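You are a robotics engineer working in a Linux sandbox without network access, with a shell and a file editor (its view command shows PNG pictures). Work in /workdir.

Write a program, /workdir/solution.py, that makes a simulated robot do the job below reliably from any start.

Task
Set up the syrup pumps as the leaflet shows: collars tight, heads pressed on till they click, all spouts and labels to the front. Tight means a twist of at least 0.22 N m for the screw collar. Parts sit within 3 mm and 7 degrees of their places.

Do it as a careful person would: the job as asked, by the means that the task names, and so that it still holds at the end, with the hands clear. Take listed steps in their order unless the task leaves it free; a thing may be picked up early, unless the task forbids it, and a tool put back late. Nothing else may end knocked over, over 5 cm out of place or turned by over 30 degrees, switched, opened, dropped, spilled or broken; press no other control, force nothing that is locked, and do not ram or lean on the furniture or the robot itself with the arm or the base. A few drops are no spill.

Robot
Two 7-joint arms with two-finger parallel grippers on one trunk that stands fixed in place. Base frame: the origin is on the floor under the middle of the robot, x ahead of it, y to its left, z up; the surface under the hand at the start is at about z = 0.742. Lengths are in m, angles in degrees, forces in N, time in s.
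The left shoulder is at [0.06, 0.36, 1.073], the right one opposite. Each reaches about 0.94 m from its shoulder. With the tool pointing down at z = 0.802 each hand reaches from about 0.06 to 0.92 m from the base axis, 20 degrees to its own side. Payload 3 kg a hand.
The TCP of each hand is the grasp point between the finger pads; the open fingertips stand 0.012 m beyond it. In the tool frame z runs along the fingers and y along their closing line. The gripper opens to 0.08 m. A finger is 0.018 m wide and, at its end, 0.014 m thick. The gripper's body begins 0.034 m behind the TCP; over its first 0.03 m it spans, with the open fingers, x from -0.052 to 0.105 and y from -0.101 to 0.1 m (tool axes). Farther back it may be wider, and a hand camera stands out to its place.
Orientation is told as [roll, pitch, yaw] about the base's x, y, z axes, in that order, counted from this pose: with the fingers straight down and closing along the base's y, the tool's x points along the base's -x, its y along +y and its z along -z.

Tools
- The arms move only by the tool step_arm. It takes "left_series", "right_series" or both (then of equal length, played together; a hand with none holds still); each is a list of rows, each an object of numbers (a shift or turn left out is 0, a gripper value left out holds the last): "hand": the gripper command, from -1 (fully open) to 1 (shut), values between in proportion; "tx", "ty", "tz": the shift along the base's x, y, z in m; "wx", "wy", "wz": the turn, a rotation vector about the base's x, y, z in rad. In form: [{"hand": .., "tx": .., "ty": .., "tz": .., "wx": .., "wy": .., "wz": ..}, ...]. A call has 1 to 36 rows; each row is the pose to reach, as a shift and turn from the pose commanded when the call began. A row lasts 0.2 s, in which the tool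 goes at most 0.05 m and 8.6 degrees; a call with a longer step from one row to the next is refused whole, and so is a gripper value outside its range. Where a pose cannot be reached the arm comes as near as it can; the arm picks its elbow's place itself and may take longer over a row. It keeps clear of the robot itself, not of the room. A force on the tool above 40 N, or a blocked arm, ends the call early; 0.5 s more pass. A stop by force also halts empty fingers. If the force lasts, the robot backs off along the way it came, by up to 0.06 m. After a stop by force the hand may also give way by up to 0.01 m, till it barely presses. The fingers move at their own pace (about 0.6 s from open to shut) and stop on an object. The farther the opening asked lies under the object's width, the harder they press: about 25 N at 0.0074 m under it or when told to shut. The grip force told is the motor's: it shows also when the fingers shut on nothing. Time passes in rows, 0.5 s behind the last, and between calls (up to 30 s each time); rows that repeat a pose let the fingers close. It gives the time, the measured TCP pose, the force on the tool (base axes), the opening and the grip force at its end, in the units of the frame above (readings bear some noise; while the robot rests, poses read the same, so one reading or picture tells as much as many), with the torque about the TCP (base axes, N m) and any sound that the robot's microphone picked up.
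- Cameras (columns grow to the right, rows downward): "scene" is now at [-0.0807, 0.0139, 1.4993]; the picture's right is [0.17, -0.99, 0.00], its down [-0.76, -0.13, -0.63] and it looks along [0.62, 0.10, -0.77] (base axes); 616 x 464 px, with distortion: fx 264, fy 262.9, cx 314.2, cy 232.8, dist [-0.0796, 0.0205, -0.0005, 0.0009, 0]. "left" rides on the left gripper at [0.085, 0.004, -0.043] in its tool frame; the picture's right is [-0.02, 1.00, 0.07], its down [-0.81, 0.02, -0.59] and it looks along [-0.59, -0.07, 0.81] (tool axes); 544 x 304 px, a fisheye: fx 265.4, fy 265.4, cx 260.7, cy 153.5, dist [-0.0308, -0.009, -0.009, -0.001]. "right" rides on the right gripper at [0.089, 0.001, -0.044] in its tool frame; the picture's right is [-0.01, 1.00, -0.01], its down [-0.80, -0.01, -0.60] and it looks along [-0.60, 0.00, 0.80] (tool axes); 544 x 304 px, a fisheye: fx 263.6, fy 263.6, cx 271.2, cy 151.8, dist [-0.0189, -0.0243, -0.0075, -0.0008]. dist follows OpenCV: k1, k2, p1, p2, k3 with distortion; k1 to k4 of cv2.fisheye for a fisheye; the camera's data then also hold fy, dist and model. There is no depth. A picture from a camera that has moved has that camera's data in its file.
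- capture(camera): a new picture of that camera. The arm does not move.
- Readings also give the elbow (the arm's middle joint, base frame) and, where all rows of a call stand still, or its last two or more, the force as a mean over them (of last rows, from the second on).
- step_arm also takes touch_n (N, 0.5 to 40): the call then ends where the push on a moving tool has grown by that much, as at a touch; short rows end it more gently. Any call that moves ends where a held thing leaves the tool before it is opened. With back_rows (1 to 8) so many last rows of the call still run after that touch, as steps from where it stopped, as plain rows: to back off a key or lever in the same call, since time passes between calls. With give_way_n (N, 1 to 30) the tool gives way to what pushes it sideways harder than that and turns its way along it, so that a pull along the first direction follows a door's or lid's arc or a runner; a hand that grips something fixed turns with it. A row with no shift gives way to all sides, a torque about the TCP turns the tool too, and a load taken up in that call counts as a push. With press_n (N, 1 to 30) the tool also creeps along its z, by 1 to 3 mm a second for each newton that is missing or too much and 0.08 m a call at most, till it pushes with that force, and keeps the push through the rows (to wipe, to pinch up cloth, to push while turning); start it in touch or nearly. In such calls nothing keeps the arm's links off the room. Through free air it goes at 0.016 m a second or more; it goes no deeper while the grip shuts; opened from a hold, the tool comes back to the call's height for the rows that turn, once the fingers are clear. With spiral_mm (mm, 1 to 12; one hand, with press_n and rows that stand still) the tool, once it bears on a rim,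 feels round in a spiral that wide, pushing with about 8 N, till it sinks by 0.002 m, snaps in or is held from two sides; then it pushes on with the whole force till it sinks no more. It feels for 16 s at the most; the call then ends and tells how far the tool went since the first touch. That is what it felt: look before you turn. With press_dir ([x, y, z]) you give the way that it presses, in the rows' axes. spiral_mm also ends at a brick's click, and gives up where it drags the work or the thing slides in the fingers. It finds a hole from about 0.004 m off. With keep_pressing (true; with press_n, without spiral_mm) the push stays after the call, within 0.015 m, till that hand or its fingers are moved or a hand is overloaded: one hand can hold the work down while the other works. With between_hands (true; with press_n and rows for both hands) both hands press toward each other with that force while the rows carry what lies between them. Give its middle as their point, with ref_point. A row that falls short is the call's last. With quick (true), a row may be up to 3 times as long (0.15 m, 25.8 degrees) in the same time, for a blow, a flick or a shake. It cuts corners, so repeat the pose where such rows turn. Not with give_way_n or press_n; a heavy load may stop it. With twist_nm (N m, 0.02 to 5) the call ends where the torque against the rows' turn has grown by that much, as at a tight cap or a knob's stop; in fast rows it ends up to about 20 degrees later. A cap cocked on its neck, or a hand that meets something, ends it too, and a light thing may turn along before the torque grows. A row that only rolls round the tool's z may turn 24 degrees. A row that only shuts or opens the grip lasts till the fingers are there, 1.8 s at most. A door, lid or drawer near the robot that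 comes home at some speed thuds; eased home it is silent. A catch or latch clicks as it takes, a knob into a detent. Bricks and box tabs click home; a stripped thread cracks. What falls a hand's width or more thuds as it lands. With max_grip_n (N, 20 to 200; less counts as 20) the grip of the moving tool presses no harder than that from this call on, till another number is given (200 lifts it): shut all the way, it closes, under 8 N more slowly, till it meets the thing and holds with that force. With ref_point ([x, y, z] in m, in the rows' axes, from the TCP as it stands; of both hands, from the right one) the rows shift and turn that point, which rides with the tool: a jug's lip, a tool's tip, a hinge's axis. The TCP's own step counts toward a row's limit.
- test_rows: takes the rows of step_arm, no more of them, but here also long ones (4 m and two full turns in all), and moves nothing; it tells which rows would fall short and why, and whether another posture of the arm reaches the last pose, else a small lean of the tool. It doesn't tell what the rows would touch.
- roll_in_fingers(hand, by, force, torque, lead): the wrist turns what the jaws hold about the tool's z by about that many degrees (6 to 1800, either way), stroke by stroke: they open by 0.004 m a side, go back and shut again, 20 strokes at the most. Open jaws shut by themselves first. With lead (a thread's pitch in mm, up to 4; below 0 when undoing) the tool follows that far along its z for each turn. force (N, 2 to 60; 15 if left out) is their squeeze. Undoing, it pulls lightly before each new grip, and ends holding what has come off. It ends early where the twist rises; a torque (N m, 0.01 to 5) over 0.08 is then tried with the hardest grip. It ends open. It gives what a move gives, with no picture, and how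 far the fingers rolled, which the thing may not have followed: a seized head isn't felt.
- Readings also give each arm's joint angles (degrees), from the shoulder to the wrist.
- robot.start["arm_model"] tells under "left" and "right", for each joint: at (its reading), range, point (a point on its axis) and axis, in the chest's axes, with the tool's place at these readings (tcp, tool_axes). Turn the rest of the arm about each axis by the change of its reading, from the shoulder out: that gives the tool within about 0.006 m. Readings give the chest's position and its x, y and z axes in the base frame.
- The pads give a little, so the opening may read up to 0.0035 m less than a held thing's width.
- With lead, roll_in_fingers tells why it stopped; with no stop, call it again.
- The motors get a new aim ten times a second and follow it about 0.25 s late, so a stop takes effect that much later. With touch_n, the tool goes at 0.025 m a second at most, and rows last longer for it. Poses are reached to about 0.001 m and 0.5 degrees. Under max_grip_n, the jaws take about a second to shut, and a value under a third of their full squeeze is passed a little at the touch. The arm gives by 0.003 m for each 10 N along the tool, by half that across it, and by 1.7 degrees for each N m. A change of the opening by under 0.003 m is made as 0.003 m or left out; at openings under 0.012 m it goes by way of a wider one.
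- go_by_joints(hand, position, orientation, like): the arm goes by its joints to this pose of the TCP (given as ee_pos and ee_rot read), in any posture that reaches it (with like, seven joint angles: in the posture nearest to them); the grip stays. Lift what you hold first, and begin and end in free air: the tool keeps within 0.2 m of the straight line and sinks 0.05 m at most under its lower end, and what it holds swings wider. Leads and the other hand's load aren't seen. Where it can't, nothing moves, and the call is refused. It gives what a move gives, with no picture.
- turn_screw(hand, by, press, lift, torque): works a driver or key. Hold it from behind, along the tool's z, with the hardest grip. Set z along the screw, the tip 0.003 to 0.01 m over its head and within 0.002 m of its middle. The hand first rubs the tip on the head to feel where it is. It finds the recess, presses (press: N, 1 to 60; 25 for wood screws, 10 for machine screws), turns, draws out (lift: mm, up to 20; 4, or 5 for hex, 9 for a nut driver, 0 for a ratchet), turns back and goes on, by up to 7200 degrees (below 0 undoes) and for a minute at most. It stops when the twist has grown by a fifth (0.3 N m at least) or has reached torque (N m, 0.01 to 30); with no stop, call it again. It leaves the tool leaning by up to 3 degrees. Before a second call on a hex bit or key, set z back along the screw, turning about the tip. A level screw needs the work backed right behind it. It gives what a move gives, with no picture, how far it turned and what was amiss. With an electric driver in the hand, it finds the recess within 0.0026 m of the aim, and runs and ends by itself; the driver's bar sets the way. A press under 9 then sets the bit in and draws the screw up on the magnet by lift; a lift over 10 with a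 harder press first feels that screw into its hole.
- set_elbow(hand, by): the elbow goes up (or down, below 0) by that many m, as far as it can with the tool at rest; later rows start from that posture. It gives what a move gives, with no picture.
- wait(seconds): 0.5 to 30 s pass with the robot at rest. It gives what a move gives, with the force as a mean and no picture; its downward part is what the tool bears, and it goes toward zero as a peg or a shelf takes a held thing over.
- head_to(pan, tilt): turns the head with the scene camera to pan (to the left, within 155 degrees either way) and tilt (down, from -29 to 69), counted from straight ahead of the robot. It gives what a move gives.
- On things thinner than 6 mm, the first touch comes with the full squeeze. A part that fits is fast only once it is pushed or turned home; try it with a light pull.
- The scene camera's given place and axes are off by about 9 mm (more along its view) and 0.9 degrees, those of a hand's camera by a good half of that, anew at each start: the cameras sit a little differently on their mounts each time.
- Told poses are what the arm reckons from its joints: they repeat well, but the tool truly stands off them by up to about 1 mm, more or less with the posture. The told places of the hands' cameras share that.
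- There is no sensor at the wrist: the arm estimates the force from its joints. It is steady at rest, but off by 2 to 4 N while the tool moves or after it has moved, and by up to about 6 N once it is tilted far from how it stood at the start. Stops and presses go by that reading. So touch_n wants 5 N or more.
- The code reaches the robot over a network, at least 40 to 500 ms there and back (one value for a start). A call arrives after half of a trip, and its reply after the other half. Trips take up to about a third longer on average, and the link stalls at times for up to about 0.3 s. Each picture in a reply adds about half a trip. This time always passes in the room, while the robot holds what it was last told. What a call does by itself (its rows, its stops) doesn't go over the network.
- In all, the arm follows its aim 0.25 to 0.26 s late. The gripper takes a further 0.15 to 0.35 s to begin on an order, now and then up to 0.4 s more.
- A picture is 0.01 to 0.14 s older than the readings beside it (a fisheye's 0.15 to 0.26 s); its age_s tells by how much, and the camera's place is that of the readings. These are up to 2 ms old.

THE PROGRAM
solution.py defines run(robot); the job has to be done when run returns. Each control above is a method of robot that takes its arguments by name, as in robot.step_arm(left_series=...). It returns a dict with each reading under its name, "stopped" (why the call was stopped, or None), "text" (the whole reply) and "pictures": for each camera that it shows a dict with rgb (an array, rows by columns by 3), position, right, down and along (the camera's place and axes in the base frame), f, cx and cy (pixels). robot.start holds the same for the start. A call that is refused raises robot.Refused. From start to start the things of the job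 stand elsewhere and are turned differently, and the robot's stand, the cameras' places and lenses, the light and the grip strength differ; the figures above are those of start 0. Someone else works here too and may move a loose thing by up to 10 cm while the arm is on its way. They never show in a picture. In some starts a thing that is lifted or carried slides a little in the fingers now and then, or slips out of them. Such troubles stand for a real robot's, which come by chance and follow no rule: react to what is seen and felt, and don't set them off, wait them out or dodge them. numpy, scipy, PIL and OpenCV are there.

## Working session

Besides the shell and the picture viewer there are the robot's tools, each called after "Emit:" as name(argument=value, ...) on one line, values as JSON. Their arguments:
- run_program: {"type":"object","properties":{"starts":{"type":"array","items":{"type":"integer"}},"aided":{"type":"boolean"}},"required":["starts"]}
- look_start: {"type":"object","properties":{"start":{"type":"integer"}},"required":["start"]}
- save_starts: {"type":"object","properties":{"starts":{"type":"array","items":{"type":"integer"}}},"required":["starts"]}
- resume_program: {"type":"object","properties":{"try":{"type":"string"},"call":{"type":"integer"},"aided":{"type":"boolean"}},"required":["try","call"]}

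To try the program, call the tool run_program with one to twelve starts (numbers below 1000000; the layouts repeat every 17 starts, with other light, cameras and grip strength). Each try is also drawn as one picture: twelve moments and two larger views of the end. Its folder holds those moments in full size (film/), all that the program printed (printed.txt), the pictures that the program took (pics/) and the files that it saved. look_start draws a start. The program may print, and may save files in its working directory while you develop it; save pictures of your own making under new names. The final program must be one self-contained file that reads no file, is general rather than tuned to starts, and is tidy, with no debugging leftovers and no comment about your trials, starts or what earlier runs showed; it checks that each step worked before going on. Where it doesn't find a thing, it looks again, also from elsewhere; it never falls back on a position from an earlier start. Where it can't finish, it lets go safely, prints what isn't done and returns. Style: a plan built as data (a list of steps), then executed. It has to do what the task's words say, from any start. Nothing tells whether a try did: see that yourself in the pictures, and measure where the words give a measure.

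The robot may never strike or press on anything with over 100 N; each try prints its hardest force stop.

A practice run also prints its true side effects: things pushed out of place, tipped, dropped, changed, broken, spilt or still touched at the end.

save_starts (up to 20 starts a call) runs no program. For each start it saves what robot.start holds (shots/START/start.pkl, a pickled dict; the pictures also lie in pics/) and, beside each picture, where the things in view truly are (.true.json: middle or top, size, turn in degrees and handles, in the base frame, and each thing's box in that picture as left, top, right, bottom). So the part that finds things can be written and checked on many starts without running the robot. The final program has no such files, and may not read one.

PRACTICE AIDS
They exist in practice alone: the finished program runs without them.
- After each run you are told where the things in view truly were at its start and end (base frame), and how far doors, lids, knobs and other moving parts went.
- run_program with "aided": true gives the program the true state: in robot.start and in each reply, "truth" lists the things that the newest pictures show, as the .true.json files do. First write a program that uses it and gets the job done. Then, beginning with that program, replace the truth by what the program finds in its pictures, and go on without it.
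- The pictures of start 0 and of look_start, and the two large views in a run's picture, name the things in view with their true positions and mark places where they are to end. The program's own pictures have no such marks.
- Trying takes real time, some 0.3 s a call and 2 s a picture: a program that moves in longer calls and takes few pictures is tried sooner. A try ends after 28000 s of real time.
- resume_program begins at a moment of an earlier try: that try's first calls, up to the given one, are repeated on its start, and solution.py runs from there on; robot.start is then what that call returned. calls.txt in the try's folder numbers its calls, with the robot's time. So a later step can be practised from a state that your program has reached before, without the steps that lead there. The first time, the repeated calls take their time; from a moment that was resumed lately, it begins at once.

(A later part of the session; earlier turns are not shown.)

Emit:
run_program(starts=[51,37,38,40,41,43,44,47,48,49,50], aided=true)

```text
start 51: the program ran to its end; ended at 2230 s after 977 calls; force stops 0; side effects: none; picture: runs/031_start51/film.png
truly, at the start (base frame, m): drip trough middle [0.466, 0.083, 0.751], turned -119.0 degrees; maple plate middle [0.507, -0.333, 0.766], turned 76.0 degrees; maple bottle middle [0.528, 0.37, 0.801], turned -88.0 degrees; pump stem middle [0.644, -0.171, 0.826], turned 5.0 degrees; berry plate middle [0.526, -0.257, 0.766], turned -104.0 degrees; berry bottle middle [0.514, 0.238, 0.801], turned -85.0 degrees; pump stem middle [0.627, -0.227, 0.826], turned -154.0 degrees; honey plate middle [0.546, -0.181, 0.766], turned -104.0 degrees; honey bottle middle [0.623, 0.522, 0.801], turned -78.0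 degrees; pump stem middle [0.61, -0.283, 0.826], turned 8.0 degrees; screw collar middle [0.458, -0.075, 0.752], turned -87.0 degrees; pump head middle [0.688, 0.386, 0.767], turned -88.0 degrees; screw collar middle [0.399, -0.149, 0.752], turned -126.0 degrees; pump head middle [0.673, 0.308, 0.767], turned -94.0 degrees; screw collar middle [0.433, -0.249, 0.752], turned 97.0 degrees; pump head middle [0.718, 0.19, 0.755], turned 97.0 degrees
truly, at the end (base frame, m): drip trough middle [0.557, 0.04, 0.758], turned -99.0 degrees; maple plate middle [0.612, 0.118, 0.767], turned -99.0 degrees; maple bottle middle [0.663, 0.109, 0.808], turned -99.0 degrees; pump stem middle [0.635, -0.058, 0.836], turned 5.0 degrees; berry plate middle [0.599, 0.035, 0.767], turned -100.0 degrees; berry bottle middle [0.65, 0.026, 0.808], turned -99.0 degrees; pump stem middle [0.65, 0.026, 0.836], turned -148.0 degrees; honey plate middle [0.585, -0.048, 0.767], turned -99.0 degrees; honey bottle middle [0.635, -0.057, 0.808], turned -99.0 degrees; pump stem middle [0.663, 0.109, 0.836], turned -18.0 degrees; screw collar middle [0.635, -0.057, 0.865], turned -166.0 degrees; pump head middle [0.619, 0.031, 0.916], turned -99.0 degrees; screw collar middle [0.663, 0.109, 0.865], turned -156.0 degrees; pump head middle [0.632, 0.114, 0.916], turned -100.0 degrees; screw collar middle [0.65, 0.026, 0.865], turned -26.0 degrees; pump head middle [0.603, -0.053, 0.916], turned -98.0 degrees
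All steps are done.

start 37: the program ran to its end; ended at 2396 s after 987 calls; force stops 0; side effects: none; picture: runs/031_start37/film.png
truly, at the start (base frame, m): drip trough middle [0.429, 0.115, 0.757], turned 95.0 degrees; maple plate middle [0.544, -0.378, 0.771], turned 72.0 degrees; maple bottle middle [0.551, 0.457, 0.806], turned 97.0 degrees; pump stem middle [0.71, -0.208, 0.83], turned 163.0 degrees; berry plate middle [0.592, -0.23, 0.771], turned 72.0 degrees; berry bottle middle [0.59, 0.226, 0.806], turned 6.0 degrees; pump stem middle [0.715, -0.266, 0.83], turned -77.0 degrees; honey plate middle [0.568, -0.304, 0.771], turned 72.0 degrees; honey bottle middle [0.474, 0.365, 0.806], turned 168.0 degrees; pump stem middle [0.72, -0.323, 0.83], turned 45.0 degrees; screw collar middle [0.455, -0.092, 0.758], turned -71.0 degrees; pump head middle [0.664, 0.335, 0.773], turned -102.0 degrees; screw collar middle [0.452, -0.219, 0.758], turned -62.0 degrees; pump head middle [0.676, 0.28, 0.773], turned -111.0 degrees; screw collar middle [0.45, -0.402, 0.758], turned 106.0 degrees; pump head middle [0.725, 0.155, 0.76], turned 24.0 degrees
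truly, at the end (base frame, m): drip trough middle [0.555, 0.001, 0.763], turned 91.0 degrees; maple plate middle [0.595, 0.085, 0.772], turned -89.0 degrees; maple bottle middle [0.646, 0.084, 0.812], turned -89.0 degrees; pump stem middle [0.647, 0.085, 0.84], turned -179.0 degrees; berry plate middle [0.597, 0.001, 0.772], turned -88.0 degrees; berry bottle middle [0.647, 0.002, 0.812], turned -89.0 degrees; pump stem middle [0.647, 0.002, 0.841], turned -51.0 degrees; honey plate middle [0.599, -0.082, 0.772], turned -89.0 degrees; honey bottle middle [0.649, -0.081, 0.812], turned -88.0 degrees; pump stem middle [0.649, -0.081, 0.841], turned 69.0 degrees; screw collar middle [0.649, -0.081, 0.869], turned -135.0 degrees; pump head middle [0.616, 0.084, 0.919], turned -89.0 degrees; screw collar middle [0.647, 0.002, 0.869], turned -97.0 degrees; pump head middle [0.616, 0.001, 0.919], turned -88.0 degrees; screw collar middle [0.646, 0.084, 0.869], turned 38.0 degrees; pump head middle [0.618, -0.081, 0.919], turned -89.0 degrees
All steps are done.

start 38: the program ran to its end; ended at 2964 s after 1272 calls; force stops 0; side effects: none; picture: runs/031_start38/film.png
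truly, at the start (base frame, m): drip trough middle [0.529, 0.153, 0.741], turned -110.0 degrees; maple plate middle [0.477, -0.338, 0.756], turned -112.0 degrees; maple bottle middle [0.434, 0.267, 0.792], turned 75.0 degrees; pump stem middle [0.674, -0.385, 0.817], turned 173.0 degrees; berry plate middle [0.417, -0.486, 0.756], turned -112.0 degrees; berry bottle middle [0.628, 0.36, 0.792], turned -16.0 degrees; pump stem middle [0.632, -0.426, 0.817], turned -154.0 degrees; honey plate middle [0.447, -0.412, 0.756], turned 68.0 degrees; honey bottle middle [0.678, -0.051, 0.792], turned -140.0 degrees; pump stem middle [0.59, -0.468, 0.817], turned 157.0 degrees; screw collar middle [0.374, -0.226, 0.742], turned 51.0 degrees; pump head middle [0.743, 0.248, 0.748], turned 127.0 degrees; screw collar middle [0.324, -0.319, 0.742], turned -76.0 degrees; pump head middle [0.666, 0.189, 0.757], turned -104.0 degrees; screw collar middle [0.294, -0.428, 0.742], turned 179.0 degrees; pump head middle [0.631, 0.126, 0.757], turned -109.0 degrees
truly, at the end (base frame, m): drip trough middle [0.475, -0.102, 0.748], turned -100.0 degrees; maple plate middle [0.531, -0.024, 0.757], turned -99.0 degrees; maple bottle middle [0.583, -0.034, 0.799], turned -100.0 degrees; pump stem middle [0.554, -0.201, 0.828], turned 174.0 degrees; berry plate middle [0.517, -0.108, 0.757], turned -100.0 degrees; berry bottle middle [0.569, -0.118, 0.799], turned -100.0 degrees; pump stem middle [0.568, -0.117, 0.828], turned -152.0 degrees; honey plate middle [0.503, -0.193, 0.757], turned -100.0 degrees; honey bottle middle [0.554, -0.201, 0.799], turned -99.0 degrees; pump stem middle [0.584, -0.033, 0.828], turned 159.0 degrees; screw collar middle [0.554, -0.201, 0.857], turned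 -22.0 degrees; pump head middle [0.523, -0.196, 0.909], turned -99.0 degrees; screw collar middle [0.569, -0.118, 0.857], turned -105.0 degrees; pump head middle [0.537, -0.112, 0.909], turned -99.0 degrees; screw collar middle [0.583, -0.034, 0.857], turned 129.0 degrees; pump head middle [0.552, -0.028, 0.909], turned -99.0 degrees
All steps are done.

start 40: the program ran to its end; ended at 2556 s after 1100 calls; force stops 0; side effects: ts collar3 was turned back after it was tightened; picture: runs/031_start40/film.png
truly, at the start (base frame, m): drip trough middle [0.403, 0.048, 0.749], turned -95.0 degrees; maple plate middle [0.44, -0.394, 0.762], turned 91.0 degrees; maple bottle middle [0.513, 0.22, 0.795], turned 96.0 degrees; pump stem middle [0.59, -0.214, 0.818], turned 34.0 degrees; berry plate middle [0.439, -0.25, 0.762], turned 89.0 degrees; berry bottle middle [0.591, 0.344, 0.795], turned 67.0 degrees; pump stem middle [0.582, -0.267, 0.818], turned -126.0 degrees; honey plate middle [0.439, -0.322, 0.762], turned 91.0 degrees; honey bottle middle [0.409, 0.217, 0.795], turned 25.0 degrees; pump stem middle [0.575, -0.321, 0.818], turned -161.0 degrees; screw collar middle [0.365, -0.103, 0.75], turned -126.0 degrees; pump head middle [0.704, 0.407, 0.752], turned -176.0 degrees; screw collar middle [0.365, -0.219, 0.75], turned 29.0 degrees; pump head middle [0.717, 0.299, 0.763], turned 82.0 degrees; screw collar middle [0.351, -0.349, 0.75], turned -124.0 degrees; pump head middle [0.632, 0.169, 0.752], turned -115.0 degrees
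truly, at the end (base frame, m): drip trough middle [0.5, 0.024, 0.755], turned -100.0 degrees; maple plate middle [0.55, 0.094, 0.763], turned -100.0 degrees; maple bottle middle [0.597, 0.086, 0.801], turned -100.0 degrees; pump stem middle [0.571, -0.067, 0.827], turned 64.0 degrees; berry plate middle [0.537, 0.018, 0.763], turned -100.0 degrees; berry bottle middle [0.584, 0.01, 0.801], turned -100.0 degrees; pump stem middle [0.584, 0.011, 0.827], turned -99.0 degrees; honey plate middle [0.524, -0.059, 0.763], turned -100.0 degrees; honey bottle middle [0.571, -0.067, 0.801], turned -100.0 degrees; pump stem middle [0.596, 0.086, 0.827], turned -134.0 degrees; screw collar middle [0.584, 0.01, 0.854], turned -19.0 degrees; pump head middle [0.555, 0.016, 0.9], turned -100.0 degrees; screw collar middle [0.571, -0.067, 0.854], turned 138.0 degrees; pump head middle [0.542, -0.062, 0.9], turned -100.0 degrees; screw collar middle [0.597, 0.086, 0.854], turned -23.0 degrees; pump head middle [0.567, 0.091, 0.9], turned -99.0 degrees
All steps are done.

start 41: the program ran to its end; ended at 2802 s after 1180 calls; force stops 0; side effects: none; picture: runs/031_start41/film.png
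truly, at the start (base frame, m): drip trough middle [0.508, -0.015, 0.744], turned -107.0 degrees; maple plate middle [0.583, -0.485, 0.757], turned 107.0 degrees; maple bottle middle [0.773, 0.386, 0.79], turned -158.0 degrees; pump stem middle [0.817, -0.285, 0.812], turned 146.0 degrees; berry plate middle [0.541, -0.348, 0.757], turned 107.0 degrees; berry bottle middle [0.644, 0.105, 0.79], turned 54.0 degrees; pump stem middle [0.783, -0.327, 0.812], turned -55.0 degrees; honey plate middle [0.562, -0.417, 0.757], turned 107.0 degrees; honey bottle middle [0.623, 0.2, 0.79], turned -43.0 degrees; pump stem middle [0.749, -0.368, 0.812], turned 136.0 degrees; screw collar middle [0.492, -0.186, 0.745], turned -87.0 degrees; pump head middle [0.848, 0.208, 0.747], turned 63.0 degrees; screw collar middle [0.453, -0.303, 0.745], turned -144.0 degrees; pump head middle [0.792, 0.125, 0.759], turned -115.0 degrees; screw collar middle [0.395, -0.421, 0.745], turned 50.0 degrees; pump head middle [0.736, 0.076, 0.76], turned -82.0 degrees
truly, at the end (base frame, m): drip trough middle [0.616, -0.09, 0.749], turned -102.0 degrees; maple plate middle [0.67, -0.025, 0.758], turned -102.0 degrees; maple bottle middle [0.716, -0.034, 0.795], turned -103.0 degrees; pump stem middle [0.683, -0.182, 0.821], turned 139.0 degrees; berry plate middle [0.653, -0.098, 0.758], turned -103.0 degrees; berry bottle middle [0.7, -0.108, 0.795], turned -103.0 degrees; pump stem middle [0.7, -0.109, 0.821], turned -27.0 degrees; honey plate middle [0.636, -0.174, 0.758], turned -103.0 degrees; honey bottle middle [0.683, -0.183, 0.795], turned -103.0 degrees; pump stem middle [0.717, -0.034, 0.821], turned -165.0 degrees; screw collar middle [0.683, -0.183, 0.848], turned 24.0 degrees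; pump head middle [0.655, -0.176, 0.894], turned -102.0 degrees; screw collar middle [0.7, -0.108, 0.848], turned -29.0 degrees; pump head middle [0.672, -0.102, 0.894], turned -103.0 degrees; screw collar middle [0.716, -0.034, 0.848], turned 146.0 degrees; pump head middle [0.689, -0.028, 0.894], turned -102.0 degrees
All steps are done.

start 43: the program ran to its end; ended at 2847 s after 1099 calls; force stops 0; side effects: none; picture: runs/031_start43/film.png
truly, at the start (base frame, m): drip trough middle [0.379, 0.037, 0.744], turned -94.0 degrees; maple plate middle [0.596, -0.214, 0.758], turned -112.0 degrees; maple bottle middle [0.315, 0.352, 0.792], turned -84.0 degrees; pump stem middle [0.791, -0.089, 0.816], turned 114.0 degrees; berry plate middle [0.625, -0.144, 0.758], turned 68.0 degrees; berry bottle middle [0.35, 0.213, 0.792], turned -26.0 degrees; pump stem middle [0.768, -0.141, 0.816], turned 33.0 degrees; honey plate middle [0.567, -0.284, 0.758], turned -112.0 degrees; honey bottle middle [0.45, 0.363, 0.792], turned 106.0 degrees; pump stem middle [0.745, -0.193, 0.816], turned 152.0 degrees; screw collar middle [0.395, -0.129, 0.745], turned -125.0 degrees; pump head middle [0.537, 0.514, 0.747], turned 69.0 degrees; screw collar middle [0.394, -0.225, 0.745], turned 21.0 degrees; pump head middle [0.598, 0.396, 0.759], turned 130.0 degrees; screw collar middle [0.469, -0.373, 0.745], turned -103.0 degrees; pump head middle [0.565, 0.327, 0.753], turned -90.0 degrees
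truly, at the end (base frame, m): drip trough middle [0.462, 0.057, 0.75], turned -79.0 degrees; maple plate middle [0.486, 0.144, 0.759], turned -79.0 degrees; maple bottle middle [0.535, 0.155, 0.798], turned -79.0 degrees; pump stem middle [0.566, -0.006, 0.826], turned 113.0 degrees; berry plate middle [0.502, 0.065, 0.759], turned -79.0 degrees; berry bottle middle [0.551, 0.074, 0.798], turned -79.0 degrees; pump stem middle [0.551, 0.074, 0.826], turned 34.0 degrees; honey plate middle [0.518, -0.015, 0.759], turned -79.0 degrees; honey bottle middle [0.567, -0.005, 0.798], turned -79.0 degrees; pump stem middle [0.534, 0.154, 0.826], turned 163.0 degrees; screw collar middle [0.551, 0.074, 0.854], turned -42.0 degrees; pump head middle [0.504, 0.148, 0.903], turned -79.0 degrees; screw collar middle [0.535, 0.155, 0.854], turned 107.0 degrees; pump head middle [0.536, -0.012, 0.903], turned -78.0 degrees; screw collar middle [0.567, -0.005, 0.854], turned -6.0 degrees; pump head middle [0.521, 0.068, 0.903], turned -79.0 degrees
All steps are done.

start 44: the program ran to its end; ended at 2849 s after 1188 calls; force stops 0; side effects: none; picture: runs/031_start44/film.png
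truly, at the start (base frame, m): drip trough middle [0.413, 0.187, 0.745], turned -78.0 degrees; maple plate middle [0.543, -0.142, 0.758], turned 86.0 degrees; maple bottle middle [0.419, 0.442, 0.791], turned -8.0 degrees; pump stem middle [0.659, 0.144, 0.814], turned 2.0 degrees; berry plate middle [0.548, -0.07, 0.758], turned 86.0 degrees; berry bottle middle [0.413, 0.69, 0.791], turned -63.0 degrees; pump stem middle [0.647, 0.091, 0.814], turned 73.0 degrees; honey plate middle [0.554, 0.003, 0.758], turned 86.0 degrees; honey bottle middle [0.329, 0.362, 0.791], turned 44.0 degrees; pump stem middle [0.636, 0.038, 0.814], turned -105.0 degrees; screw collar middle [0.361, 0.091, 0.746], turned -9.0 degrees; pump head middle [0.555, 0.597, 0.761], turned -74.0 degrees; screw collar middle [0.43, -0.001, 0.746], turned -80.0 degrees; pump head middle [0.578, 0.529, 0.761], turned -119.0 degrees; screw collar middle [0.446, -0.143, 0.746], turned 93.0 degrees; pump head middle [0.599, 0.406, 0.748], turned -20.0 degrees
truly, at the end (base frame, m): drip trough middle [0.465, 0.231, 0.75], turned -80.0 degrees; maple plate middle [0.489, 0.314, 0.759], turned -80.0 degrees; maple bottle middle [0.536, 0.322, 0.797], turned -79.0 degrees; pump stem middle [0.565, 0.169, 0.824], turned -14.0 degrees; berry plate middle [0.503, 0.237, 0.759], turned -80.0 degrees; berry bottle middle [0.55, 0.245, 0.797], turned -80.0 degrees; pump stem middle [0.55, 0.245, 0.824], turned 92.0 degrees; honey plate middle [0.517, 0.159, 0.759], turned -80.0 degrees; honey bottle middle [0.564, 0.169, 0.797], turned -80.0 degrees; pump stem middle [0.536, 0.321, 0.824], turned -76.0 degrees; screw collar middle [0.536, 0.322, 0.85], turned 119.0 degrees; pump head middle [0.507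, 0.317, 0.897], turned -82.0 degrees; screw collar middle [0.55, 0.245, 0.85], turned 77.0 degrees; pump head middle [0.521, 0.24, 0.897], turned -80.0 degrees; screw collar middle [0.564, 0.169, 0.85], turned -168.0 degrees; pump head middle [0.536, 0.164, 0.898], turned -80.0 degrees
All steps are done.

start 47: the program ran to its end; ended at 2241 s after 953 calls; force stops 1, the hardest at 42 N; side effects: none; picture: runs/031_start47/film.png
truly, at the start (base frame, m): drip trough middle [0.424, 0.173, 0.741], turned -111.0 degrees; maple plate middle [0.565, -0.127, 0.754], turned 100.0 degrees; maple bottle middle [0.365, 0.419, 0.786], turned -46.0 degrees; pump stem middle [0.705, -0.115, 0.808], turned 41.0 degrees; berry plate middle [0.586, -0.267, 0.754], turned 99.0 degrees; berry bottle middle [0.497, 0.549, 0.786], turned 104.0 degrees; pump stem middle [0.7, -0.167, 0.808], turned 106.0 degrees; honey plate middle [0.576, -0.197, 0.754], turned 99.0 degrees; honey bottle middle [0.678, 0.126, 0.786], turned 86.0 degrees; pump stem middle [0.694, -0.22, 0.808], turned 113.0 degrees; screw collar middle [0.443, -0.025, 0.742], turned 114.0 degrees; pump head middle [0.6, 0.4, 0.747], turned -8.0 degrees; screw collar middle [0.459, -0.125, 0.742], turned 177.0 degrees; pump head middle [0.592, 0.345, 0.755], turned -48.0 degrees; screw collar middle [0.503, -0.18, 0.742], turned -88.0 degrees; pump head middle [0.572, 0.273, 0.755], turned -113.0 degrees
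truly, at the end (base frame, m): drip trough middle [0.526, 0.075, 0.746], turned -85.0 degrees; maple plate middle [0.556, 0.154, 0.755], turned -84.0 degrees; maple bottle middle [0.603, 0.157, 0.792], turned -85.0 degrees; pump stem middle [0.618, 0.007, 0.817], turned 52.0 degrees; berry plate middle [0.564, 0.078, 0.755], turned -85.0 degrees; berry bottle middle [0.61, 0.082, 0.792], turned -85.0 degrees; pump stem middle [0.609, 0.081, 0.817], turned 104.0 degrees; honey plate middle [0.57, 0.002, 0.755], turned -85.0 degrees; honey bottle middle [0.617, 0.007, 0.792], turned -85.0 degrees; pump stem middle [0.603, 0.157, 0.817], turned 124.0 degrees; screw collar middle [0.603, 0.157, 0.843], turned 21.0 degrees; pump head middle [0.589, 0.004, 0.889], turned -85.0 degrees; screw collar middle [0.61, 0.082, 0.843], turned 61.0 degrees; pump head middle [0.581, 0.079, 0.889], turned -85.0 degrees; screw collar middle [0.617, 0.007, 0.843], turned 175.0 degrees; pump head middle [0.575, 0.154, 0.889], turned -85.0 degrees
All steps are done.

start 48: the program ran to its end; ended at 2639 s after 1084 calls; force stops 0; side effects: none; picture: runs/031_start48/film.png
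truly, at the start (base frame, m): drip trough middle [0.487, 0.162, 0.75], turned -63.0 degrees; maple plate middle [0.691, -0.183, 0.764], turned 83.0 degrees; maple bottle middle [0.576, 0.475, 0.798], turned -7.0 degrees; pump stem middle [0.823, -0.036, 0.821], turned -28.0 degrees; berry plate middle [0.7, -0.109, 0.764], turned 83.0 degrees; berry bottle middle [0.514, 0.365, 0.798], turned 15.0 degrees; pump stem middle [0.819, -0.092, 0.821], turned -49.0 degrees; honey plate middle [0.709, -0.035, 0.764], turned 83.0 degrees; honey bottle middle [0.446, 0.428, 0.798], turned 103.0 degrees; pump stem middle [0.814, -0.148, 0.821], turned 86.0 degrees; screw collar middle [0.518, 0.005, 0.751], turned -21.0 degrees; pump head middle [0.578, 0.59, 0.753], turned -108.0 degrees; screw collar middle [0.614, -0.12, 0.751], turned -170.0 degrees; pump head middle [0.685, 0.519, 0.765], turned 129.0 degrees; screw collar middle [0.689, -0.283, 0.751], turned 167.0 degrees; pump head middle [0.717, 0.383, 0.751], turned 73.0 degrees
truly, at the end (base frame, m): drip trough middle [0.589, 0.175, 0.756], turned -76.0 degrees; maple plate middle [0.608, 0.262, 0.765], turned -76.0 degrees; maple bottle middle [0.656, 0.273, 0.804], turned -76.0 degrees; pump stem middle [0.695, 0.118, 0.831], turned -17.0 degrees; berry plate middle [0.628, 0.183, 0.765], turned -76.0 degrees; berry bottle middle [0.675, 0.196, 0.804], turned -76.0 degrees; pump stem middle [0.675, 0.196, 0.831], turned -33.0 degrees; honey plate middle [0.647, 0.107, 0.765], turned -76.0 degrees; honey bottle middle [0.695, 0.118, 0.804], turned -76.0 degrees; pump stem middle [0.656, 0.274, 0.831], turned 128.0 degrees; screw collar middle [0.656, 0.273, 0.858], turned -158.0 degrees; pump head middle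 [0.627, 0.266, 0.907], turned -75.0 degrees; screw collar middle [0.675, 0.196, 0.859], turned 55.0 degrees; pump head middle [0.646, 0.188, 0.907], turned -75.0 degrees; screw collar middle [0.695, 0.118, 0.859], turned 1.0 degrees; pump head middle [0.666, 0.111, 0.907], turned -76.0 degrees
All steps are done.

start 49: the program ran to its end; ended at 2605 s after 1055 calls; force stops 0; side effects: none; picture: runs/031_start49/film.png
truly, at the start (base frame, m): drip trough middle [0.448, 0.167, 0.739], turned -81.0 degrees; maple plate middle [0.626, -0.191, 0.752], turned 116.0 degrees; maple bottle middle [0.479, 0.556, 0.784], turned -168.0 degrees; pump stem middle [0.732, -0.066, 0.806], turned 148.0 degrees; berry plate middle [0.595, -0.127, 0.752], turned 116.0 degrees; berry bottle middle [0.441, 0.322, 0.784], turned 15.0 degrees; pump stem middle [0.729, -0.119, 0.806], turned 36.0 degrees; honey plate middle [0.657, -0.254, 0.752], turned 116.0 degrees; honey bottle middle [0.522, 0.328, 0.784], turned -103.0 degrees; pump stem middle [0.726, -0.171, 0.806], turned 79.0 degrees; screw collar middle [0.461, -0.003, 0.74], turned 139.0 degrees; pump head middle [0.684, 0.54, 0.743], turned 114.0 degrees; screw collar middle [0.483, -0.078, 0.74], turned -157.0 degrees; pump head middle [0.58, 0.409, 0.754], turned -30.0 degrees; screw collar middle [0.475, -0.247, 0.74], turned -111.0 degrees; pump head middle [0.608, 0.304, 0.743], turned -136.0 degrees
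truly, at the end (base frame, m): drip trough middle [0.575, 0.128, 0.745], turned -85.0 degrees; maple plate middle [0.607, 0.206, 0.753], turned -86.0 degrees; maple bottle middle [0.653, 0.21, 0.79], turned -86.0 degrees; pump stem middle [0.664, 0.06, 0.816], turned 143.0 degrees; berry plate middle [0.612, 0.131, 0.753], turned -86.0 degrees; berry bottle middle [0.659, 0.134, 0.79], turned -86.0 degrees; pump stem middle [0.659, 0.134, 0.816], turned 46.0 degrees; honey plate middle [0.618, 0.055, 0.753], turned -86.0 degrees; honey bottle middle [0.665, 0.059, 0.79], turned -86.0 degrees; pump stem middle [0.653, 0.209, 0.816], turned 82.0 degrees; screw collar middle [0.653, 0.21, 0.842], turned 105.0 degrees; pump head middle [0.636, 0.058, 0.887], turned -86.0 degrees; screw collar middle [0.665, 0.059, 0.842], turned 175.0 degrees; pump head middle [0.625, 0.207, 0.887], turned -86.0 degrees; screw collar middle [0.659, 0.134, 0.842], turned -105.0 degrees; pump head middle [0.63, 0.131, 0.887], turned -86.0 degrees
All steps are done.

start 50: the program ran to its end; ended at 2267 s after 961 calls; force stops 0; side effects: none; picture: runs/031_start50/film.png
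truly, at the start (base frame, m): drip trough middle [0.388, 0.145, 0.757], turned -96.0 degrees; maple plate middle [0.572, -0.138, 0.77], turned 59.0 degrees; maple bottle middle [0.444, 0.363, 0.802], turned -36.0 degrees; pump stem middle [0.691, -0.116, 0.824], turned 22.0 degrees; berry plate middle [0.535, -0.199, 0.77], turned 59.0 degrees; berry bottle middle [0.464, 0.569, 0.802], turned -129.0 degrees; pump stem middle [0.68, -0.168, 0.824], turned 67.0 degrees; honey plate middle [0.499, -0.26, 0.77], turned 59.0 degrees; honey bottle middle [0.576, 0.295, 0.802], turned -16.0 degrees; pump stem middle [0.668, -0.22, 0.824], turned 65.0 degrees; screw collar middle [0.381, -0.021, 0.758], turned -85.0 degrees; pump head middle [0.658, 0.513, 0.76], turned 54.0 degrees; screw collar middle [0.475, -0.061, 0.758], turned -115.0 degrees; pump head middle [0.593, 0.463, 0.773], turned 172.0 degrees; screw collar middle [0.473, -0.352, 0.758], turned -26.0 degrees; pump head middle [0.656, 0.366, 0.76], turned 121.0 degrees
truly, at the end (base frame, m): drip trough middle [0.506, 0.115, 0.762], turned -91.0 degrees; maple plate middle [0.545, 0.19, 0.771], turned -91.0 degrees; maple bottle middle [0.592, 0.188, 0.808], turned -91.0 degrees; pump stem middle [0.59, 0.038, 0.833], turned 37.0 degrees; berry plate middle [0.544, 0.115, 0.771], turned -91.0 degrees; berry bottle middle [0.591, 0.113, 0.808], turned -91.0 degrees; pump stem middle [0.591, 0.113, 0.833], turned 73.0 degrees; honey plate middle [0.543, 0.039, 0.771], turned -92.0 degrees; honey bottle middle [0.589, 0.038, 0.808], turned -92.0 degrees; pump stem middle [0.591, 0.188, 0.833], turned 102.0 degrees; screw collar middle [0.592, 0.188, 0.859], turned -22.0 degrees; pump head middle [0.561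, 0.039, 0.905], turned -91.0 degrees; screw collar middle [0.589, 0.038, 0.859], turned -43.0 degrees; pump head middle [0.563, 0.189, 0.905], turned -91.0 degrees; screw collar middle [0.591, 0.113, 0.859], turned 109.0 degrees; pump head middle [0.563, 0.114, 0.905], turned -91.0 degrees
All steps are done.
```

```bash
cd /workdir; dev/T 031; cat dev/log.py
```

```text
== 031_start37 [987] END cpu 167
[568] confirm False 0.01 moved 0.0 0.0 err 11.3 -50.0 -0.4 yaw -0 tilt 0/0
[568] ## seat collar (bay 3): collar is no longer where it was
[589] remeasure False 0.05 0.06 moved 0.0 0.0 err 11.3 -50.0 -0.4 yaw -0 tilt 0/0
[605] search_for moved 50.9 5.8 err -0.1 -0.4 -0.4 yaw -0 tilt 0/0
== 031_start38 [1272] END cpu 294
[309] ## seat honey bottle (bay 3): bottle has slipped out of fingers
[336] search_for moved 124.0 102.1 err -0.4 -0.5 -0.5 yaw -58 tilt 90/90
[413] ## seat honey bottle (bay 3): bottle has slipped out of fingers
[434] search_for moved 25.2 90.7 err -0.4 -0.7 -1.4 yaw -91 tilt 1/0
[563] confirm False 0.01 moved 0.0 0.0 err -7.0 -62.4 0.3 yaw 0 tilt 0/0
[563] ## seat collar (bay 1): collar is no longer where it was
[585] remeasure False 0.01 0.01 moved 0.0 0.0 err -7.0 -62.4 0.3 yaw 0 tilt 0/0
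[601] search_for moved 62.8 99.3 err -0.7 0.0 0.3 yaw 0 tilt 0/0
[1033] ## seat head (bay 2): head has slipped out of fingers
[1062] search_for moved 42.8 16.5 err 0.5 -0.4 -0.2 yaw 0 tilt 17/17
== 031_start40 [1100] END cpu 182
[488] confirm False 0.18 moved 0.0 0.0 err 2.5 1.0 -2.3 yaw 0 tilt 0/0
[617] confirm False 0.0 moved 0.0 0.0 err -39.7 -77.8 -0.3 yaw -0 tilt 0/0
[617] ## seat collar (bay 3): collar is no longer where it was
[638] remeasure False 0.0 0.0 moved 0.0 0.0 err -39.7 -77.8 -0.3 yaw -0 tilt 0/0
[655] search_for moved 87.9 33.6 err 1.0 0.1 -0.3 yaw -0 tilt 0/0
[872] remeasure False 0.32 0.34 moved 0.0 0.0 err 0.6 -0.2 -4.6 yaw 0 tilt 0/7
[880] remeasure False 0.31 0.33 moved 0.0 0.0 err 0.6 -0.2 -4.6 yaw 0 tilt 0/7
[888] remeasure False 0.33 0.35 moved 0.0 0.0 err 0.6 -0.2 -4.6 yaw 0 tilt 0/7
[896] remeasure False 0.31 0.34 moved 0.0 0.0 err 0.6 -0.2 -4.6 yaw 0 tilt 0/7
[896] ## seat head (bay 2): head is not to be found
== 031_start41 [1180] END cpu 215
[187] confirm False 0.05 moved 0.0 0.0 err 3.1 2.0 -3.4 yaw -172 tilt 28/0
[187] ## seat honey plate (bay 3): plate is no longer where it was
[213] ## seat honey plate (bay 3): fingers did not close on plate
[236] search_for moved 25.6 59.0 err -0.8 0.5 -5.1 yaw -180 tilt 0/0
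[274] confirm False 0.18 moved 0.0 0.0 err -0.5 0.7 -6.9 yaw -1 tilt 0/15
== 031_start43 [1099] END cpu 192
[493] confirm False 0.05 moved 0.0 0.0 err -67.3 54.7 -0.4 yaw -0 tilt 0/0
[493] ## seat collar (bay 2): collar is no longer where it was
[516] remeasure False 0.01 0.01 moved 0.0 0.0 err -67.3 54.7 -0.4 yaw -0 tilt 0/0
[532] search_for moved 86.7 139.2 err -0.6 -0.6 -0.4 yaw -0 tilt 0/0
[685] ## seat collar (bay 3): collar has slipped out of fingers
[713] search_for moved 72.5 3.6 err 0.0 -0.5 -0.4 yaw -0 tilt 0/0
== 031_start44 [1188] END cpu 209
[494] remeasure False 0.46 0.54 moved 0.0 0.0 err 1.1 1.5 -0.9 yaw 0 tilt 0/0
[502] remeasure False 0.53 0.54 moved 0.0 0.0 err 1.1 1.5 -0.9 yaw 0 tilt 0/0
[621] remeasure False 0.54 0.57 moved 0.0 0.0 err 1.5 0.1 -0.9 yaw 0 tilt 0/0
[858] ## seat head (bay 3): head has slipped out of fingers
[891] search_for moved 117.0 5.5 err 0.5 0.5 0.9 yaw 1 tilt 5/5
[909] ## seat head (bay 3): left arm did not arrive: stopped in row 3 (left hand): arm was blocked (forearm on something
[1094] remeasure False 0.27 0.36 moved 0.0 0.0 err 0.2 -5.9 -0.7 yaw 9 tilt 0/7
[1102] remeasure False 0.24 0.36 moved 0.0 0.0 err 0.2 -5.9 -0.7 yaw 9 tilt 0/7
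[1110] remeasure False 0.2 0.38 moved 0.0 0.0 err 0.2 -5.9 -0.7 yaw 9 tilt 0/7
[1118] remeasure False 0.22 0.37 moved 0.0 0.0 err 0.2 -5.9 -0.7 yaw 9 tilt 0/7
[1118] ## check head (bay 1): head is not to be found
[1136] remeasure False 0.23 0.38 moved 0.0 0.0 err 0.2 -5.9 -0.7 yaw 9 tilt 0/7
== 031_start47 [953] END cpu 165
== 031_start48 [1084] END cpu 199
[296] ## seat stem (bay 2): stem has slipped out of fingers
[341] search_for moved 99.6 15.6 err -0.3 0.6 -0.1 yaw 0 tilt 0/0
== 031_start49 [1055] END cpu 204
[232] confirm False 0.07 moved 0.0 0.0 err 20.8 1.2 -0.6 yaw 0 tilt 0/62
[236] remeasure False 0.11 0.13 moved 0.0 0.0 err 20.8 1.2 -0.6 yaw 0 tilt 0/62
[252] search_for moved 40.4 106.1 err 0.5 -0.3 0.4 yaw -91 tilt 63/62
[659] confirm False 0.01 moved 0.0 0.0 err -29.2 -54.2 0.2 yaw 0 tilt 0/0
[659] ## seat collar (bay 3): collar is no longer where it was
[682] remeasure False 0.01 0.01 moved 0.0 0.0 err -29.2 -54.2 0.2 yaw 0 tilt 0/0
[698] search_for moved 61.7 77.2 err 0.9 -0.4 0.2 yaw 0 tilt 0/0
== 031_start50 [961] END cpu 158
== 031_start51 [977] END cpu 193
[54] confirm False 0.22 moved 0.0 0.0 err 27.3 46.2 1.0 yaw -1 tilt 0/0
[58] remeasure False 0.27 0.3 moved 0.0 0.0 err 27.3 46.2 1.0 yaw -1 tilt 0/0
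[74] search_for moved 53.0 0.3 err 1.0 0.2 1.0 yaw -0 tilt 0/0
[204] ## seat maple bottle (bay 1): bottle has slipped out of fingers
[226] search_for moved 62.7 89.4 err 0.7 0.3 0.5 yaw -90 tilt 0/0


# ---- development logging
import re, pickle, time, traceback
np.set_printoptions(suppress=True, precision=4, linewidth=200)
LOG = []; TRUTH = {}; _out = open('log.txt', 'w'); _print = print; SNAPS = []
def note(*a): _print(f'[{len(LOG)}]', *a, file=_out, flush=True)
def print(*a):
    note('##', *a)
    if not str(a[0]).startswith(('seat', 'tigh', 'press', 'check')): _print(*[str(x)[:150] for x in a])
def _err(b):
    c = [t for t in TRUTH.get('t') or [] if t['name'].endswith(b.kind) and (not b.flavour or b.flavour in t['name'])]
    if not c: return ''
    t = min(c, key=lambda t: np.linalg.norm(b.middle - t['centre'])); per = {'trough': 180, 'stem': 1e-9, 'collar': 1e-9}.get(b.kind, 360)
    return 'err %.1f %.1f %.1f yaw %.0f tilt %.0f/%.0f' % (*(b.middle - t['centre']) * 1e3, (heading(-b.pose[:3, 1]) - t['yaw'] + per / 2) % per - per / 2, angle_between(b.pose[:3, 2], Z), t['tilt'])
def _wrap(owner, name, after=None, before=None):
    old = globals()[name] if owner is None else getattr(owner, name)
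    def new(*a, **k):
        if before: before(*a, **k)
        r = old(*a, **k)
        if after: after(r, *a, **k)
        return r
    globals().__setitem__(name, new) if owner is None else setattr(owner, name, new)
def _called(r, s, name, **k):
    d = dict(r)
    if d.get('pictures'): d['pictures'] = {c: {**p, 'rgb': cv2.imencode('.png', np.asarray(p['rgb'], np.uint8))[1]} for c, p in d['pictures'].items()}
    d.pop('arm_model', None); d['text'] = '\n'.join(l for l in d['text'].split('\n') if 'hardest press' not in l and not l.startswith(('left', 'right', 'chest', 'head pan', 't:', 'truth', 'stops so far', 'the hardest', 'hardest')))
    LOG.append((name, k, d))
    if name == 'capture': TRUTH['t'] = r.get('truth')
    h = k.get('hand') or ('left' if 'left_series' in k else 'right')
    if d['text'].strip() and name not in ('capture', 'wait'): note('   ', name, h, np.array(r[h + '_ee_pos']), 'F', r[h + '_wrist_force'], re.sub(r' \(.*asked; the commanded.*got', ' touch', d['text']).replace('\n', ' | ')[:110])
_wrap(Link, 'call', _called)
_wrap(Arm, 'picture', lambda v, a: setattr(v, 'call', len(LOG)))
M = []; _wrap(None, 'fit', lambda r, *a, **k: M.append(round(r, 2)))
def _snap(tag, w, part, views): SNAPS.append((len(LOG), tag, [(b.kind, b.flavour, b.pose, b.scale, b.steady, b.fast, b.lost, b.tint) for b in w.known], w.known.index(part) if part in w.known else None, [v.call for v in views], {k: w.known.index(b) for j in JOBS for k, b in j.chosen.items()}, len(STEPS) - 1))
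def _soft(owner, name, text, views):
    old = getattr(owner, name)
    def new(s, *a, **k):
        part = a[0].load if isinstance(a[0], Arm) else a[0]; p0 = part.pose; _snap(name, getattr(s, 'world', s), part, views(*a)); M.clear(); r = None
        try:
            r = old(s, *a, **k); return r
        finally: note('  ', name, r if r is not None else '', text(part), 'moved %.1f %.1f' % (gap_between(p0, part.pose)[0] * 1e3, gap_between(p0, part.pose)[1]), _err(part))
    setattr(owner, name, new)
_m = lambda p: ' '.join(map(str, M[:3])) + (f' max {max(M)}' if len(M) > 3 else '')
_wrap(None, 'print_score', lambda r, *a: M.append(round(r, 2))); _wrap(None, 'seems_gone', lambda r, b, *a, **k: r and note('   seems gone', b.kind))
_soft(World, 'confirm', _m, lambda b, v: v); _soft(World, 'remeasure', _m, lambda b, v: v); _soft(Hands, 'measure_load', _m, lambda a, *d, **k: [type('V', (), {'call': len(LOG) + 1})]); _soft(Rig, 'find_print', lambda p: ' '.join(map(str, M[-4:])), lambda b, v: v)
_soft(Rig, 'search_for', lambda p: '', lambda b, v, r: v); _wrap(Rig, 'search_for', lambda r, s, p, *a: note('   ->', p.middle.round(3)))
_wrap(Planner, 'legs', lambda r, s, p, *a, **k: note('   legs', [(l.arm.side, round(l.grip.width * 1e3), round(l.grip.cost, 1), 'rough' if l.grip.rough else 'lean', round(angle_between((l.place @ l.grip.tool)[:3, 2], -Z)), l.place[:3, 3].round(3).tolist()) for l in r[0]], r[1], 'from', p.middle.round(3)))
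JOBS = []; STEPS = []; _wrap(Job, '__init__', lambda r, s, rig: JOBS.append(s))
class Budget(BaseException): pass
LIMIT = [450, 2400]; BEGAN = [0]
def _step(s, step): STEPS.append(step); BEGAN[0] = len(LOG); _snap('step', s.world, None, []); note('STEP', step, 't', round(s.rig.link.readings['t']), 'cpu', round(time.process_time()))
_wrap(Job, 'carry_out', before=_step); _wrap(Job, 'recover', lambda r, s, step: (_snap('recovered', s.world, None, []), note('   recovered')))
_carry = Job.carry_out; SPENT = []
def _budgeted(s, step):
    if step in SPENT: return False
    try: return _carry(s, step)
    except Budget: SPENT.append(step); print('BUDGET', step); s.recover(step); return False
Job.carry_out = _budgeted
_wrap(Hands, 'lower', lambda r, s, a, g: note('   lowered', ((a.load.pose - g)[:3, 3] * 1e3).round(1)))
TQ = []; _wrap(Arm, 'roll', lambda r, a, *n: TQ.append(f'{np.mean(r):.2f}'))
_sound = Hands.sound
def _sounded(a, d):
    r = _sound(a, d); c = min(RIGS[0].world.bodies('stem'), key=lambda b: np.linalg.norm(b.middle - a.pose[:3, 3])); note('   sounded %.1f over the stem foot' % ((r - c.pose[2, 3]) * 1e3 / c.scale)); return r
Hands.sound = staticmethod(_sounded)
_wind = Hands.wind_up
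def _wound(a): TQ.clear(); r = _wind(a); note('   wind_up %.2f:' % r, *TQ); return r
Hands.wind_up = staticmethod(_wound)
_call = Link.call
def _refusable(s, name, **k):
    if LIMIT and len(LOG) > LIMIT[1]: LIMIT.clear(); raise RuntimeError('dev budget')
    if LIMIT and len(LOG) - BEGAN[0] > LIMIT[0] and STEPS: BEGAN[0] = len(LOG); raise Budget()
    try: return _call(s, name, **k)
    except Refusal as e: REFUSED.append(len(LOG)); note('   REFUSED', k.get('hand'), np.round(k.get('position', 0), 2), str(e)[:90]); raise
Link.call = _refusable; REFUSED = []
_wrap(Rig, 'find_rack', lambda r, *a: note('rack merit', M[-1])); _wrap(World, 'find_rack', lambda r, *a: note('rack merits', sorted(M[-21:])[::-1][:6]))
RIGS = []; _wrap(Rig, '__init__', lambda r, s, robot: RIGS.append(s))
def _surveyed(r, s, *a):
    w = s.world; T = {}
    for n, k, d in LOG:
        for t in d.get('truth') or []: T[t['name'], tuple(np.round(t['centre'], 2))] = t
    TRUTH['t'] = list(T.values()); note('table', round(w.table, 4), [t['foot_top_z'][0] for t in T.values() if 'bottle' in t['name']][:1], 'scale', round(w.scale, 3)); _snap('survey', w, None, [])
    for b in w.known: note('  ', b.flavour or '', b.kind, b.middle.round(3), _err(b))
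_wrap(Rig, 'survey', _surveyed)
_run = run
def run(robot):
    try: _run(robot)
    except Exception: print(traceback.format_exc()[-140:]); note(traceback.format_exc())
    finally:
        r = RIGS[0]; note('END cpu', round(time.process_time()))
        pickle.dump({'start': dict(robot.start), 'log': LOG, 'snaps': SNAPS, 'world': (r.world.table, r.world.scale, r.world.outline, r.world.bare), 'homes': [a.home for a in r.arms], 'refused': REFUSED, 'mounts': {a.side: (a.mount.error, a.mount.table_tint) for a in r.arms}}, open('log.pkl', 'wb'))
```

```bash
cd /workdir && dev/S 031_start40 | cut -c1-200 | tail -32; ls runs/031_start40
```

```text
== 031_start40
 608+79 seat collar 3 | <collar is no longer where it was> S
 838+104 seat head 2 | <head is not to be found>
calls.txt
film
film.png
log.pkl
log.txt
pics
printed.txt
solution.py
```

```bash
cd /workdir && dev/L 031_start40 680 945 170; grep -h wind_up runs/031_*/log.txt | cut -d' ' -f2- | cut -c1-120
```

```text
[687] confirm True 0.49 0.53 0.68 moved 1.1 0.0 err -1.2 0.2 -2.3 yaw 0 tilt 0/0
[687] STEP tighten collar (bay 3) t 1673 cpu 136
[692] roll_in_fingers left [ 0.57 -0.0673 0.8658] F [-0.5, -0.5, -0.9] fingers rolled: 180.0 | strokes: 3
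[694] roll_in_fingers left [ 0.5705 -0.0669 0.8661] F [1.1, -1.4, -2.2] fingers rolled: 180.0 | strokes: 3
[696] roll_in_fingers left [ 0.5705 -0.066 0.8668] F [0.0, -1.5, -0.5] fingers rolled: 180.0 | strokes: 3
[698] roll_in_fingers left [ 0.571 -0.0658 0.8674] F [0.9, -1.3, -1.2] fingers rolled: 180.0 | strokes: 3
[700] roll_in_fingers left [ 0.571 -0.0671 0.8665] F [-0.1, -0.4, -0.2] fingers rolled: 180.0 | strokes: 3
[702] roll_in_fingers left [ 0.5703 -0.0665 0.8673] F [0.1, -1.3, -2.5] fingers rolled: 86.0 | strokes: 3 | stopped: twist at wrist rose to torque asked for
[705] step_arm left [ 0.5701 -0.0665 0.876 ] F [0.4, -0.4, -0.4] stopped in row 9 touch
[706] sounded 116.9 over stem foot
[782] wind_up 0.31: 0.03 0.02 0.08 0.36 0.32 0.29 0.28 0.12 0.29 0.01
[792] remeasure True 0.4 0.44 moved 1.7 1.5 err -0.4 -0.5 -0.2 yaw 0 tilt 0/0
[792] remeasure True 0.45 0.42 moved 1.2 3.0 err 0.1 -1.0 -0.9 yaw -2 tilt 0/0
[792] remeasure True 0.48 0.49 moved 0.4 0.7 err 0.1 -1.0 -1.1 yaw -0 tilt 0/0
[792] STEP seat head (bay 1) t 1924 cpu 139
[799] confirm True 0.73 0.72 0.74 moved 0.2 0.0 err 0.0 -1.1 0.6 yaw -0 tilt 0/0
[799] legs [('left', 30, 1, 'lean', 15, [0.597, 0.085, 0.888])] True from [0.632 0.168 0.753]
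[803] confirm True 0.76 0.79 0.8 moved 0.4 0.1 err 0.0 -0.8 0.6 yaw -0 tilt 0/0
[808] measure_load 0.41 0.48 0.31 max 0.48 moved 0.5 0.4 err 0.2 0.4 0.2 yaw 0 tilt 0/0
[811] step_arm left [0.5978 0.0858 0.9213] F [1.4, 0.4, -0.5] stopped in row 8 touch
[812] step_arm left [0.601 0.0879 0.9166] F [-3.1, -1.0, 7.8] left tool went since first touch: [0.0033, 0.0023, -0.0043]
[812] lowered [3.8 2.5 5.2]
[813] step_arm left [0.6033 0.0872 0.9087] F [-6.1, -0.5, 28.3] heard: snap
[826] remeasure True 0.49 0.68 moved 5.0 0.3 err 0.8 -0.3 -0.6 yaw -1 tilt 0/2
[826] STEP press head (bay 1) t 2006 cpu 143
[832] step_arm right [0.5968 0.0847 0.9249] F [-0.8, 0.2, -2.0] stopped in row 10 touch
[837] step_arm right [0.5976 0.0854 0.9249] F [-1.7, 0.9, -1.5] stopped in row 10 touch
[838] sounded 170.1 over stem foot
[838] STEP seat head (bay 2) t 2032 cpu 144
[845] confirm True 0.75 0.77 0.77 moved 0.9 0.2 err 0.3 -1.6 0.6 yaw 0 tilt 0/0
[845] legs [('left', 30, 0, 'lean', 0, [0.584, 0.009, 0.888])] True from [0.704 0.405 0.753]
[849] confirm True 0.62 0.6 0.7 moved 0.6 0.2 err -0.4 -1.4 0.6 yaw 0 tilt 0/0
[854] measure_load 0.78 0.8 0.61 max 0.8 moved 0.8 0.6 err 0.3 -0.6 0.7 yaw 1 tilt 0/0
[857] step_arm left [0.5847 0.0092 0.918 ] F [-1.2, -0.7, -3.3] stopped in row 10 touch
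[857] lowered [ 0.4 -0.1 6.9]
[858] step_arm left [0.587 0.0086 0.9081] F [-2.8, 2.9, 27.7] heard: snap
[872] seems gone head
[872] remeasure False 0.32 0.34 moved 0.0 0.0 err 0.6 -0.2 -4.6 yaw 0 tilt 0/7
[880] seems gone head
[880] remeasure False 0.31 0.33 moved 0.0 0.0 err 0.6 -0.2 -4.6 yaw 0 tilt 0/7
[888] seems gone head
[888] remeasure False 0.33 0.35 moved 0.0 0.0 err 0.6 -0.2 -4.6 yaw 0 tilt 0/7
[896] seems gone head
[896] remeasure False 0.31 0.34 moved 0.0 0.0 err 0.6 -0.2 -4.6 yaw 0 tilt 0/7
[896] ## seat head (bay 2): head is not to be found
[898] recovered
[906] remeasure True 0.54 0.53 moved 1.6 1.7 err -0.9 -1.1 -0.2 yaw 0 tilt 0/0
[914] remeasure True 0.26 0.44 moved 2.0 5.5 err 0.1 -0.7 -1.0 yaw 1 tilt 5/7
[927] step_arm right [0.5823 0.0092 0.9261] F [-1.0, -1.5, -0.4] stopped in row 10 touch
[932] step_arm right [0.583 0.0086 0.9247] F [-1.2, 0.9, 0.0] stopped in row 10 touch
[933] sounded 169.9 over stem foot
[942] remeasure True 0.64 0.65 moved 2.5 0.7 err 1.1 -1.4 0.4 yaw -0 tilt 0/0
[942] STEP press head (bay 2) t 2248 cpu 160
[945] step_arm right [0.5828 0.0092 0.9247] F [-1.9, -1.7, 0.4] stopped in row 10 touch
   wind_up 0.41: 0.08 0.46 0.42 0.47 0.45 0.33 0.35 0.65 0.64 0.19
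   wind_up 0.45: 0.06 0.48 0.54 0.49 0.05
   wind_up 0.46: 0.07 0.37 0.57 0.45 0.44 0.34 0.40 0.50 0.52 0.04
   wind_up 0.30: 0.18 0.38 0.46 0.45 0.41 0.40 0.32 0.56 0.53 0.15
   wind_up 0.53: 0.12 0.41 0.23 0.32 0.44 0.70 0.75 0.07
   wind_up 0.42: 0.11 0.53 0.44 0.47 0.23 0.46 0.56 0.48 0.48 0.06
   wind_up 0.36: 0.01 0.19 0.26 0.39 0.27 0.19 0.40 0.47 0.30 0.05
   wind_up 0.36: 0.05 0.19 0.43 0.49 0.44 0.33 0.48 0.45 0.44 0.15
   wind_up 0.31: 0.03 0.02 0.08 0.36 0.32 0.29 0.28 0.12 0.29 0.01
   wind_up 0.35: -0.09 0.27 0.11 0.09 0.16 0.28 0.23 0.20 0.21 -0.14
   wind_up 0.35: -0.02 0.16 0.43 0.21 0.28 0.31 0.20 0.23 0.26 -0.07
   wind_up 0.37: -0.05 0.05 0.32 0.33 0.35 0.14 0.08 0.38 0.41 -0.03
   wind_up 0.29: 0.19 0.35 0.41 0.49 0.45 0.35 0.38 0.23 0.52 0.13
   wind_up 0.41: 0.18 0.46 0.33 0.55 0.65 0.56 0.43 0.33 0.60 0.18
   wind_up 0.28: -0.06 0.15 0.17 0.09 0.00 0.21 0.21 0.17 0.24 -0.08
   wind_up 0.44: 0.12 0.49 0.29 0.30 0.56 0.56 0.49 0.47 0.49 0.07
   wind_up 0.54: 0.01 0.29 0.26 0.48 0.60 0.61 0.04
   wind_up 0.39: -0.18 0.10 0.08 0.17 0.24 0.16 0.18 0.18 0.07 -0.21
   wind_up 0.41: 0.04 0.11 0.34 0.48 0.40 0.28 0.40 0.38 0.36 -0.05
   wind_up 0.46: 0.08 0.25 0.22 0.45 0.62 0.44 0.33 0.24 0.34 0.01
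   wind_up 0.42: 0.08 0.27 0.24 0.27 0.44 0.52 0.43 0.39 0.34 0.01
   wind_up 0.46: 0.15 0.30 0.29 0.62 0.60 0.52 0.56 0.52 0.46 0.08
   wind_up 0.28: 0.17 0.32 0.39 0.34 0.33 0.26 0.14 0.39 0.40 0.02
   wind_up 0.44: 0.16 0.40 0.54 0.38 0.34 0.21 0.60 0.60 0.49 0.09
   wind_up 0.45: -0.03 0.29 0.41 0.27 0.65 0.02
   wind_up 0.46: -0.00 0.24 0.18 0.49 0.76 0.04
   wind_up 0.49: 0.03 0.45 0.63 0.46 0.02
   wind_up 0.58: -0.01 0.33 0.37 0.24 0.54 0.89 -0.04
   wind_up 0.49: 0.07 0.49 0.66 0.68 0.18
   wind_up 0.55: 0.17 0.29 0.62 0.72 0.73 0.11
   wind_up 0.49: -0.05 0.38 0.49 0.50 -0.02
   wind_up 0.55: -0.03 0.20 0.32 0.65 0.70 0.04
   wind_up 0.69: -0.02 0.49 0.38 0.13 0.22 0.81 0.99 -0.01
```

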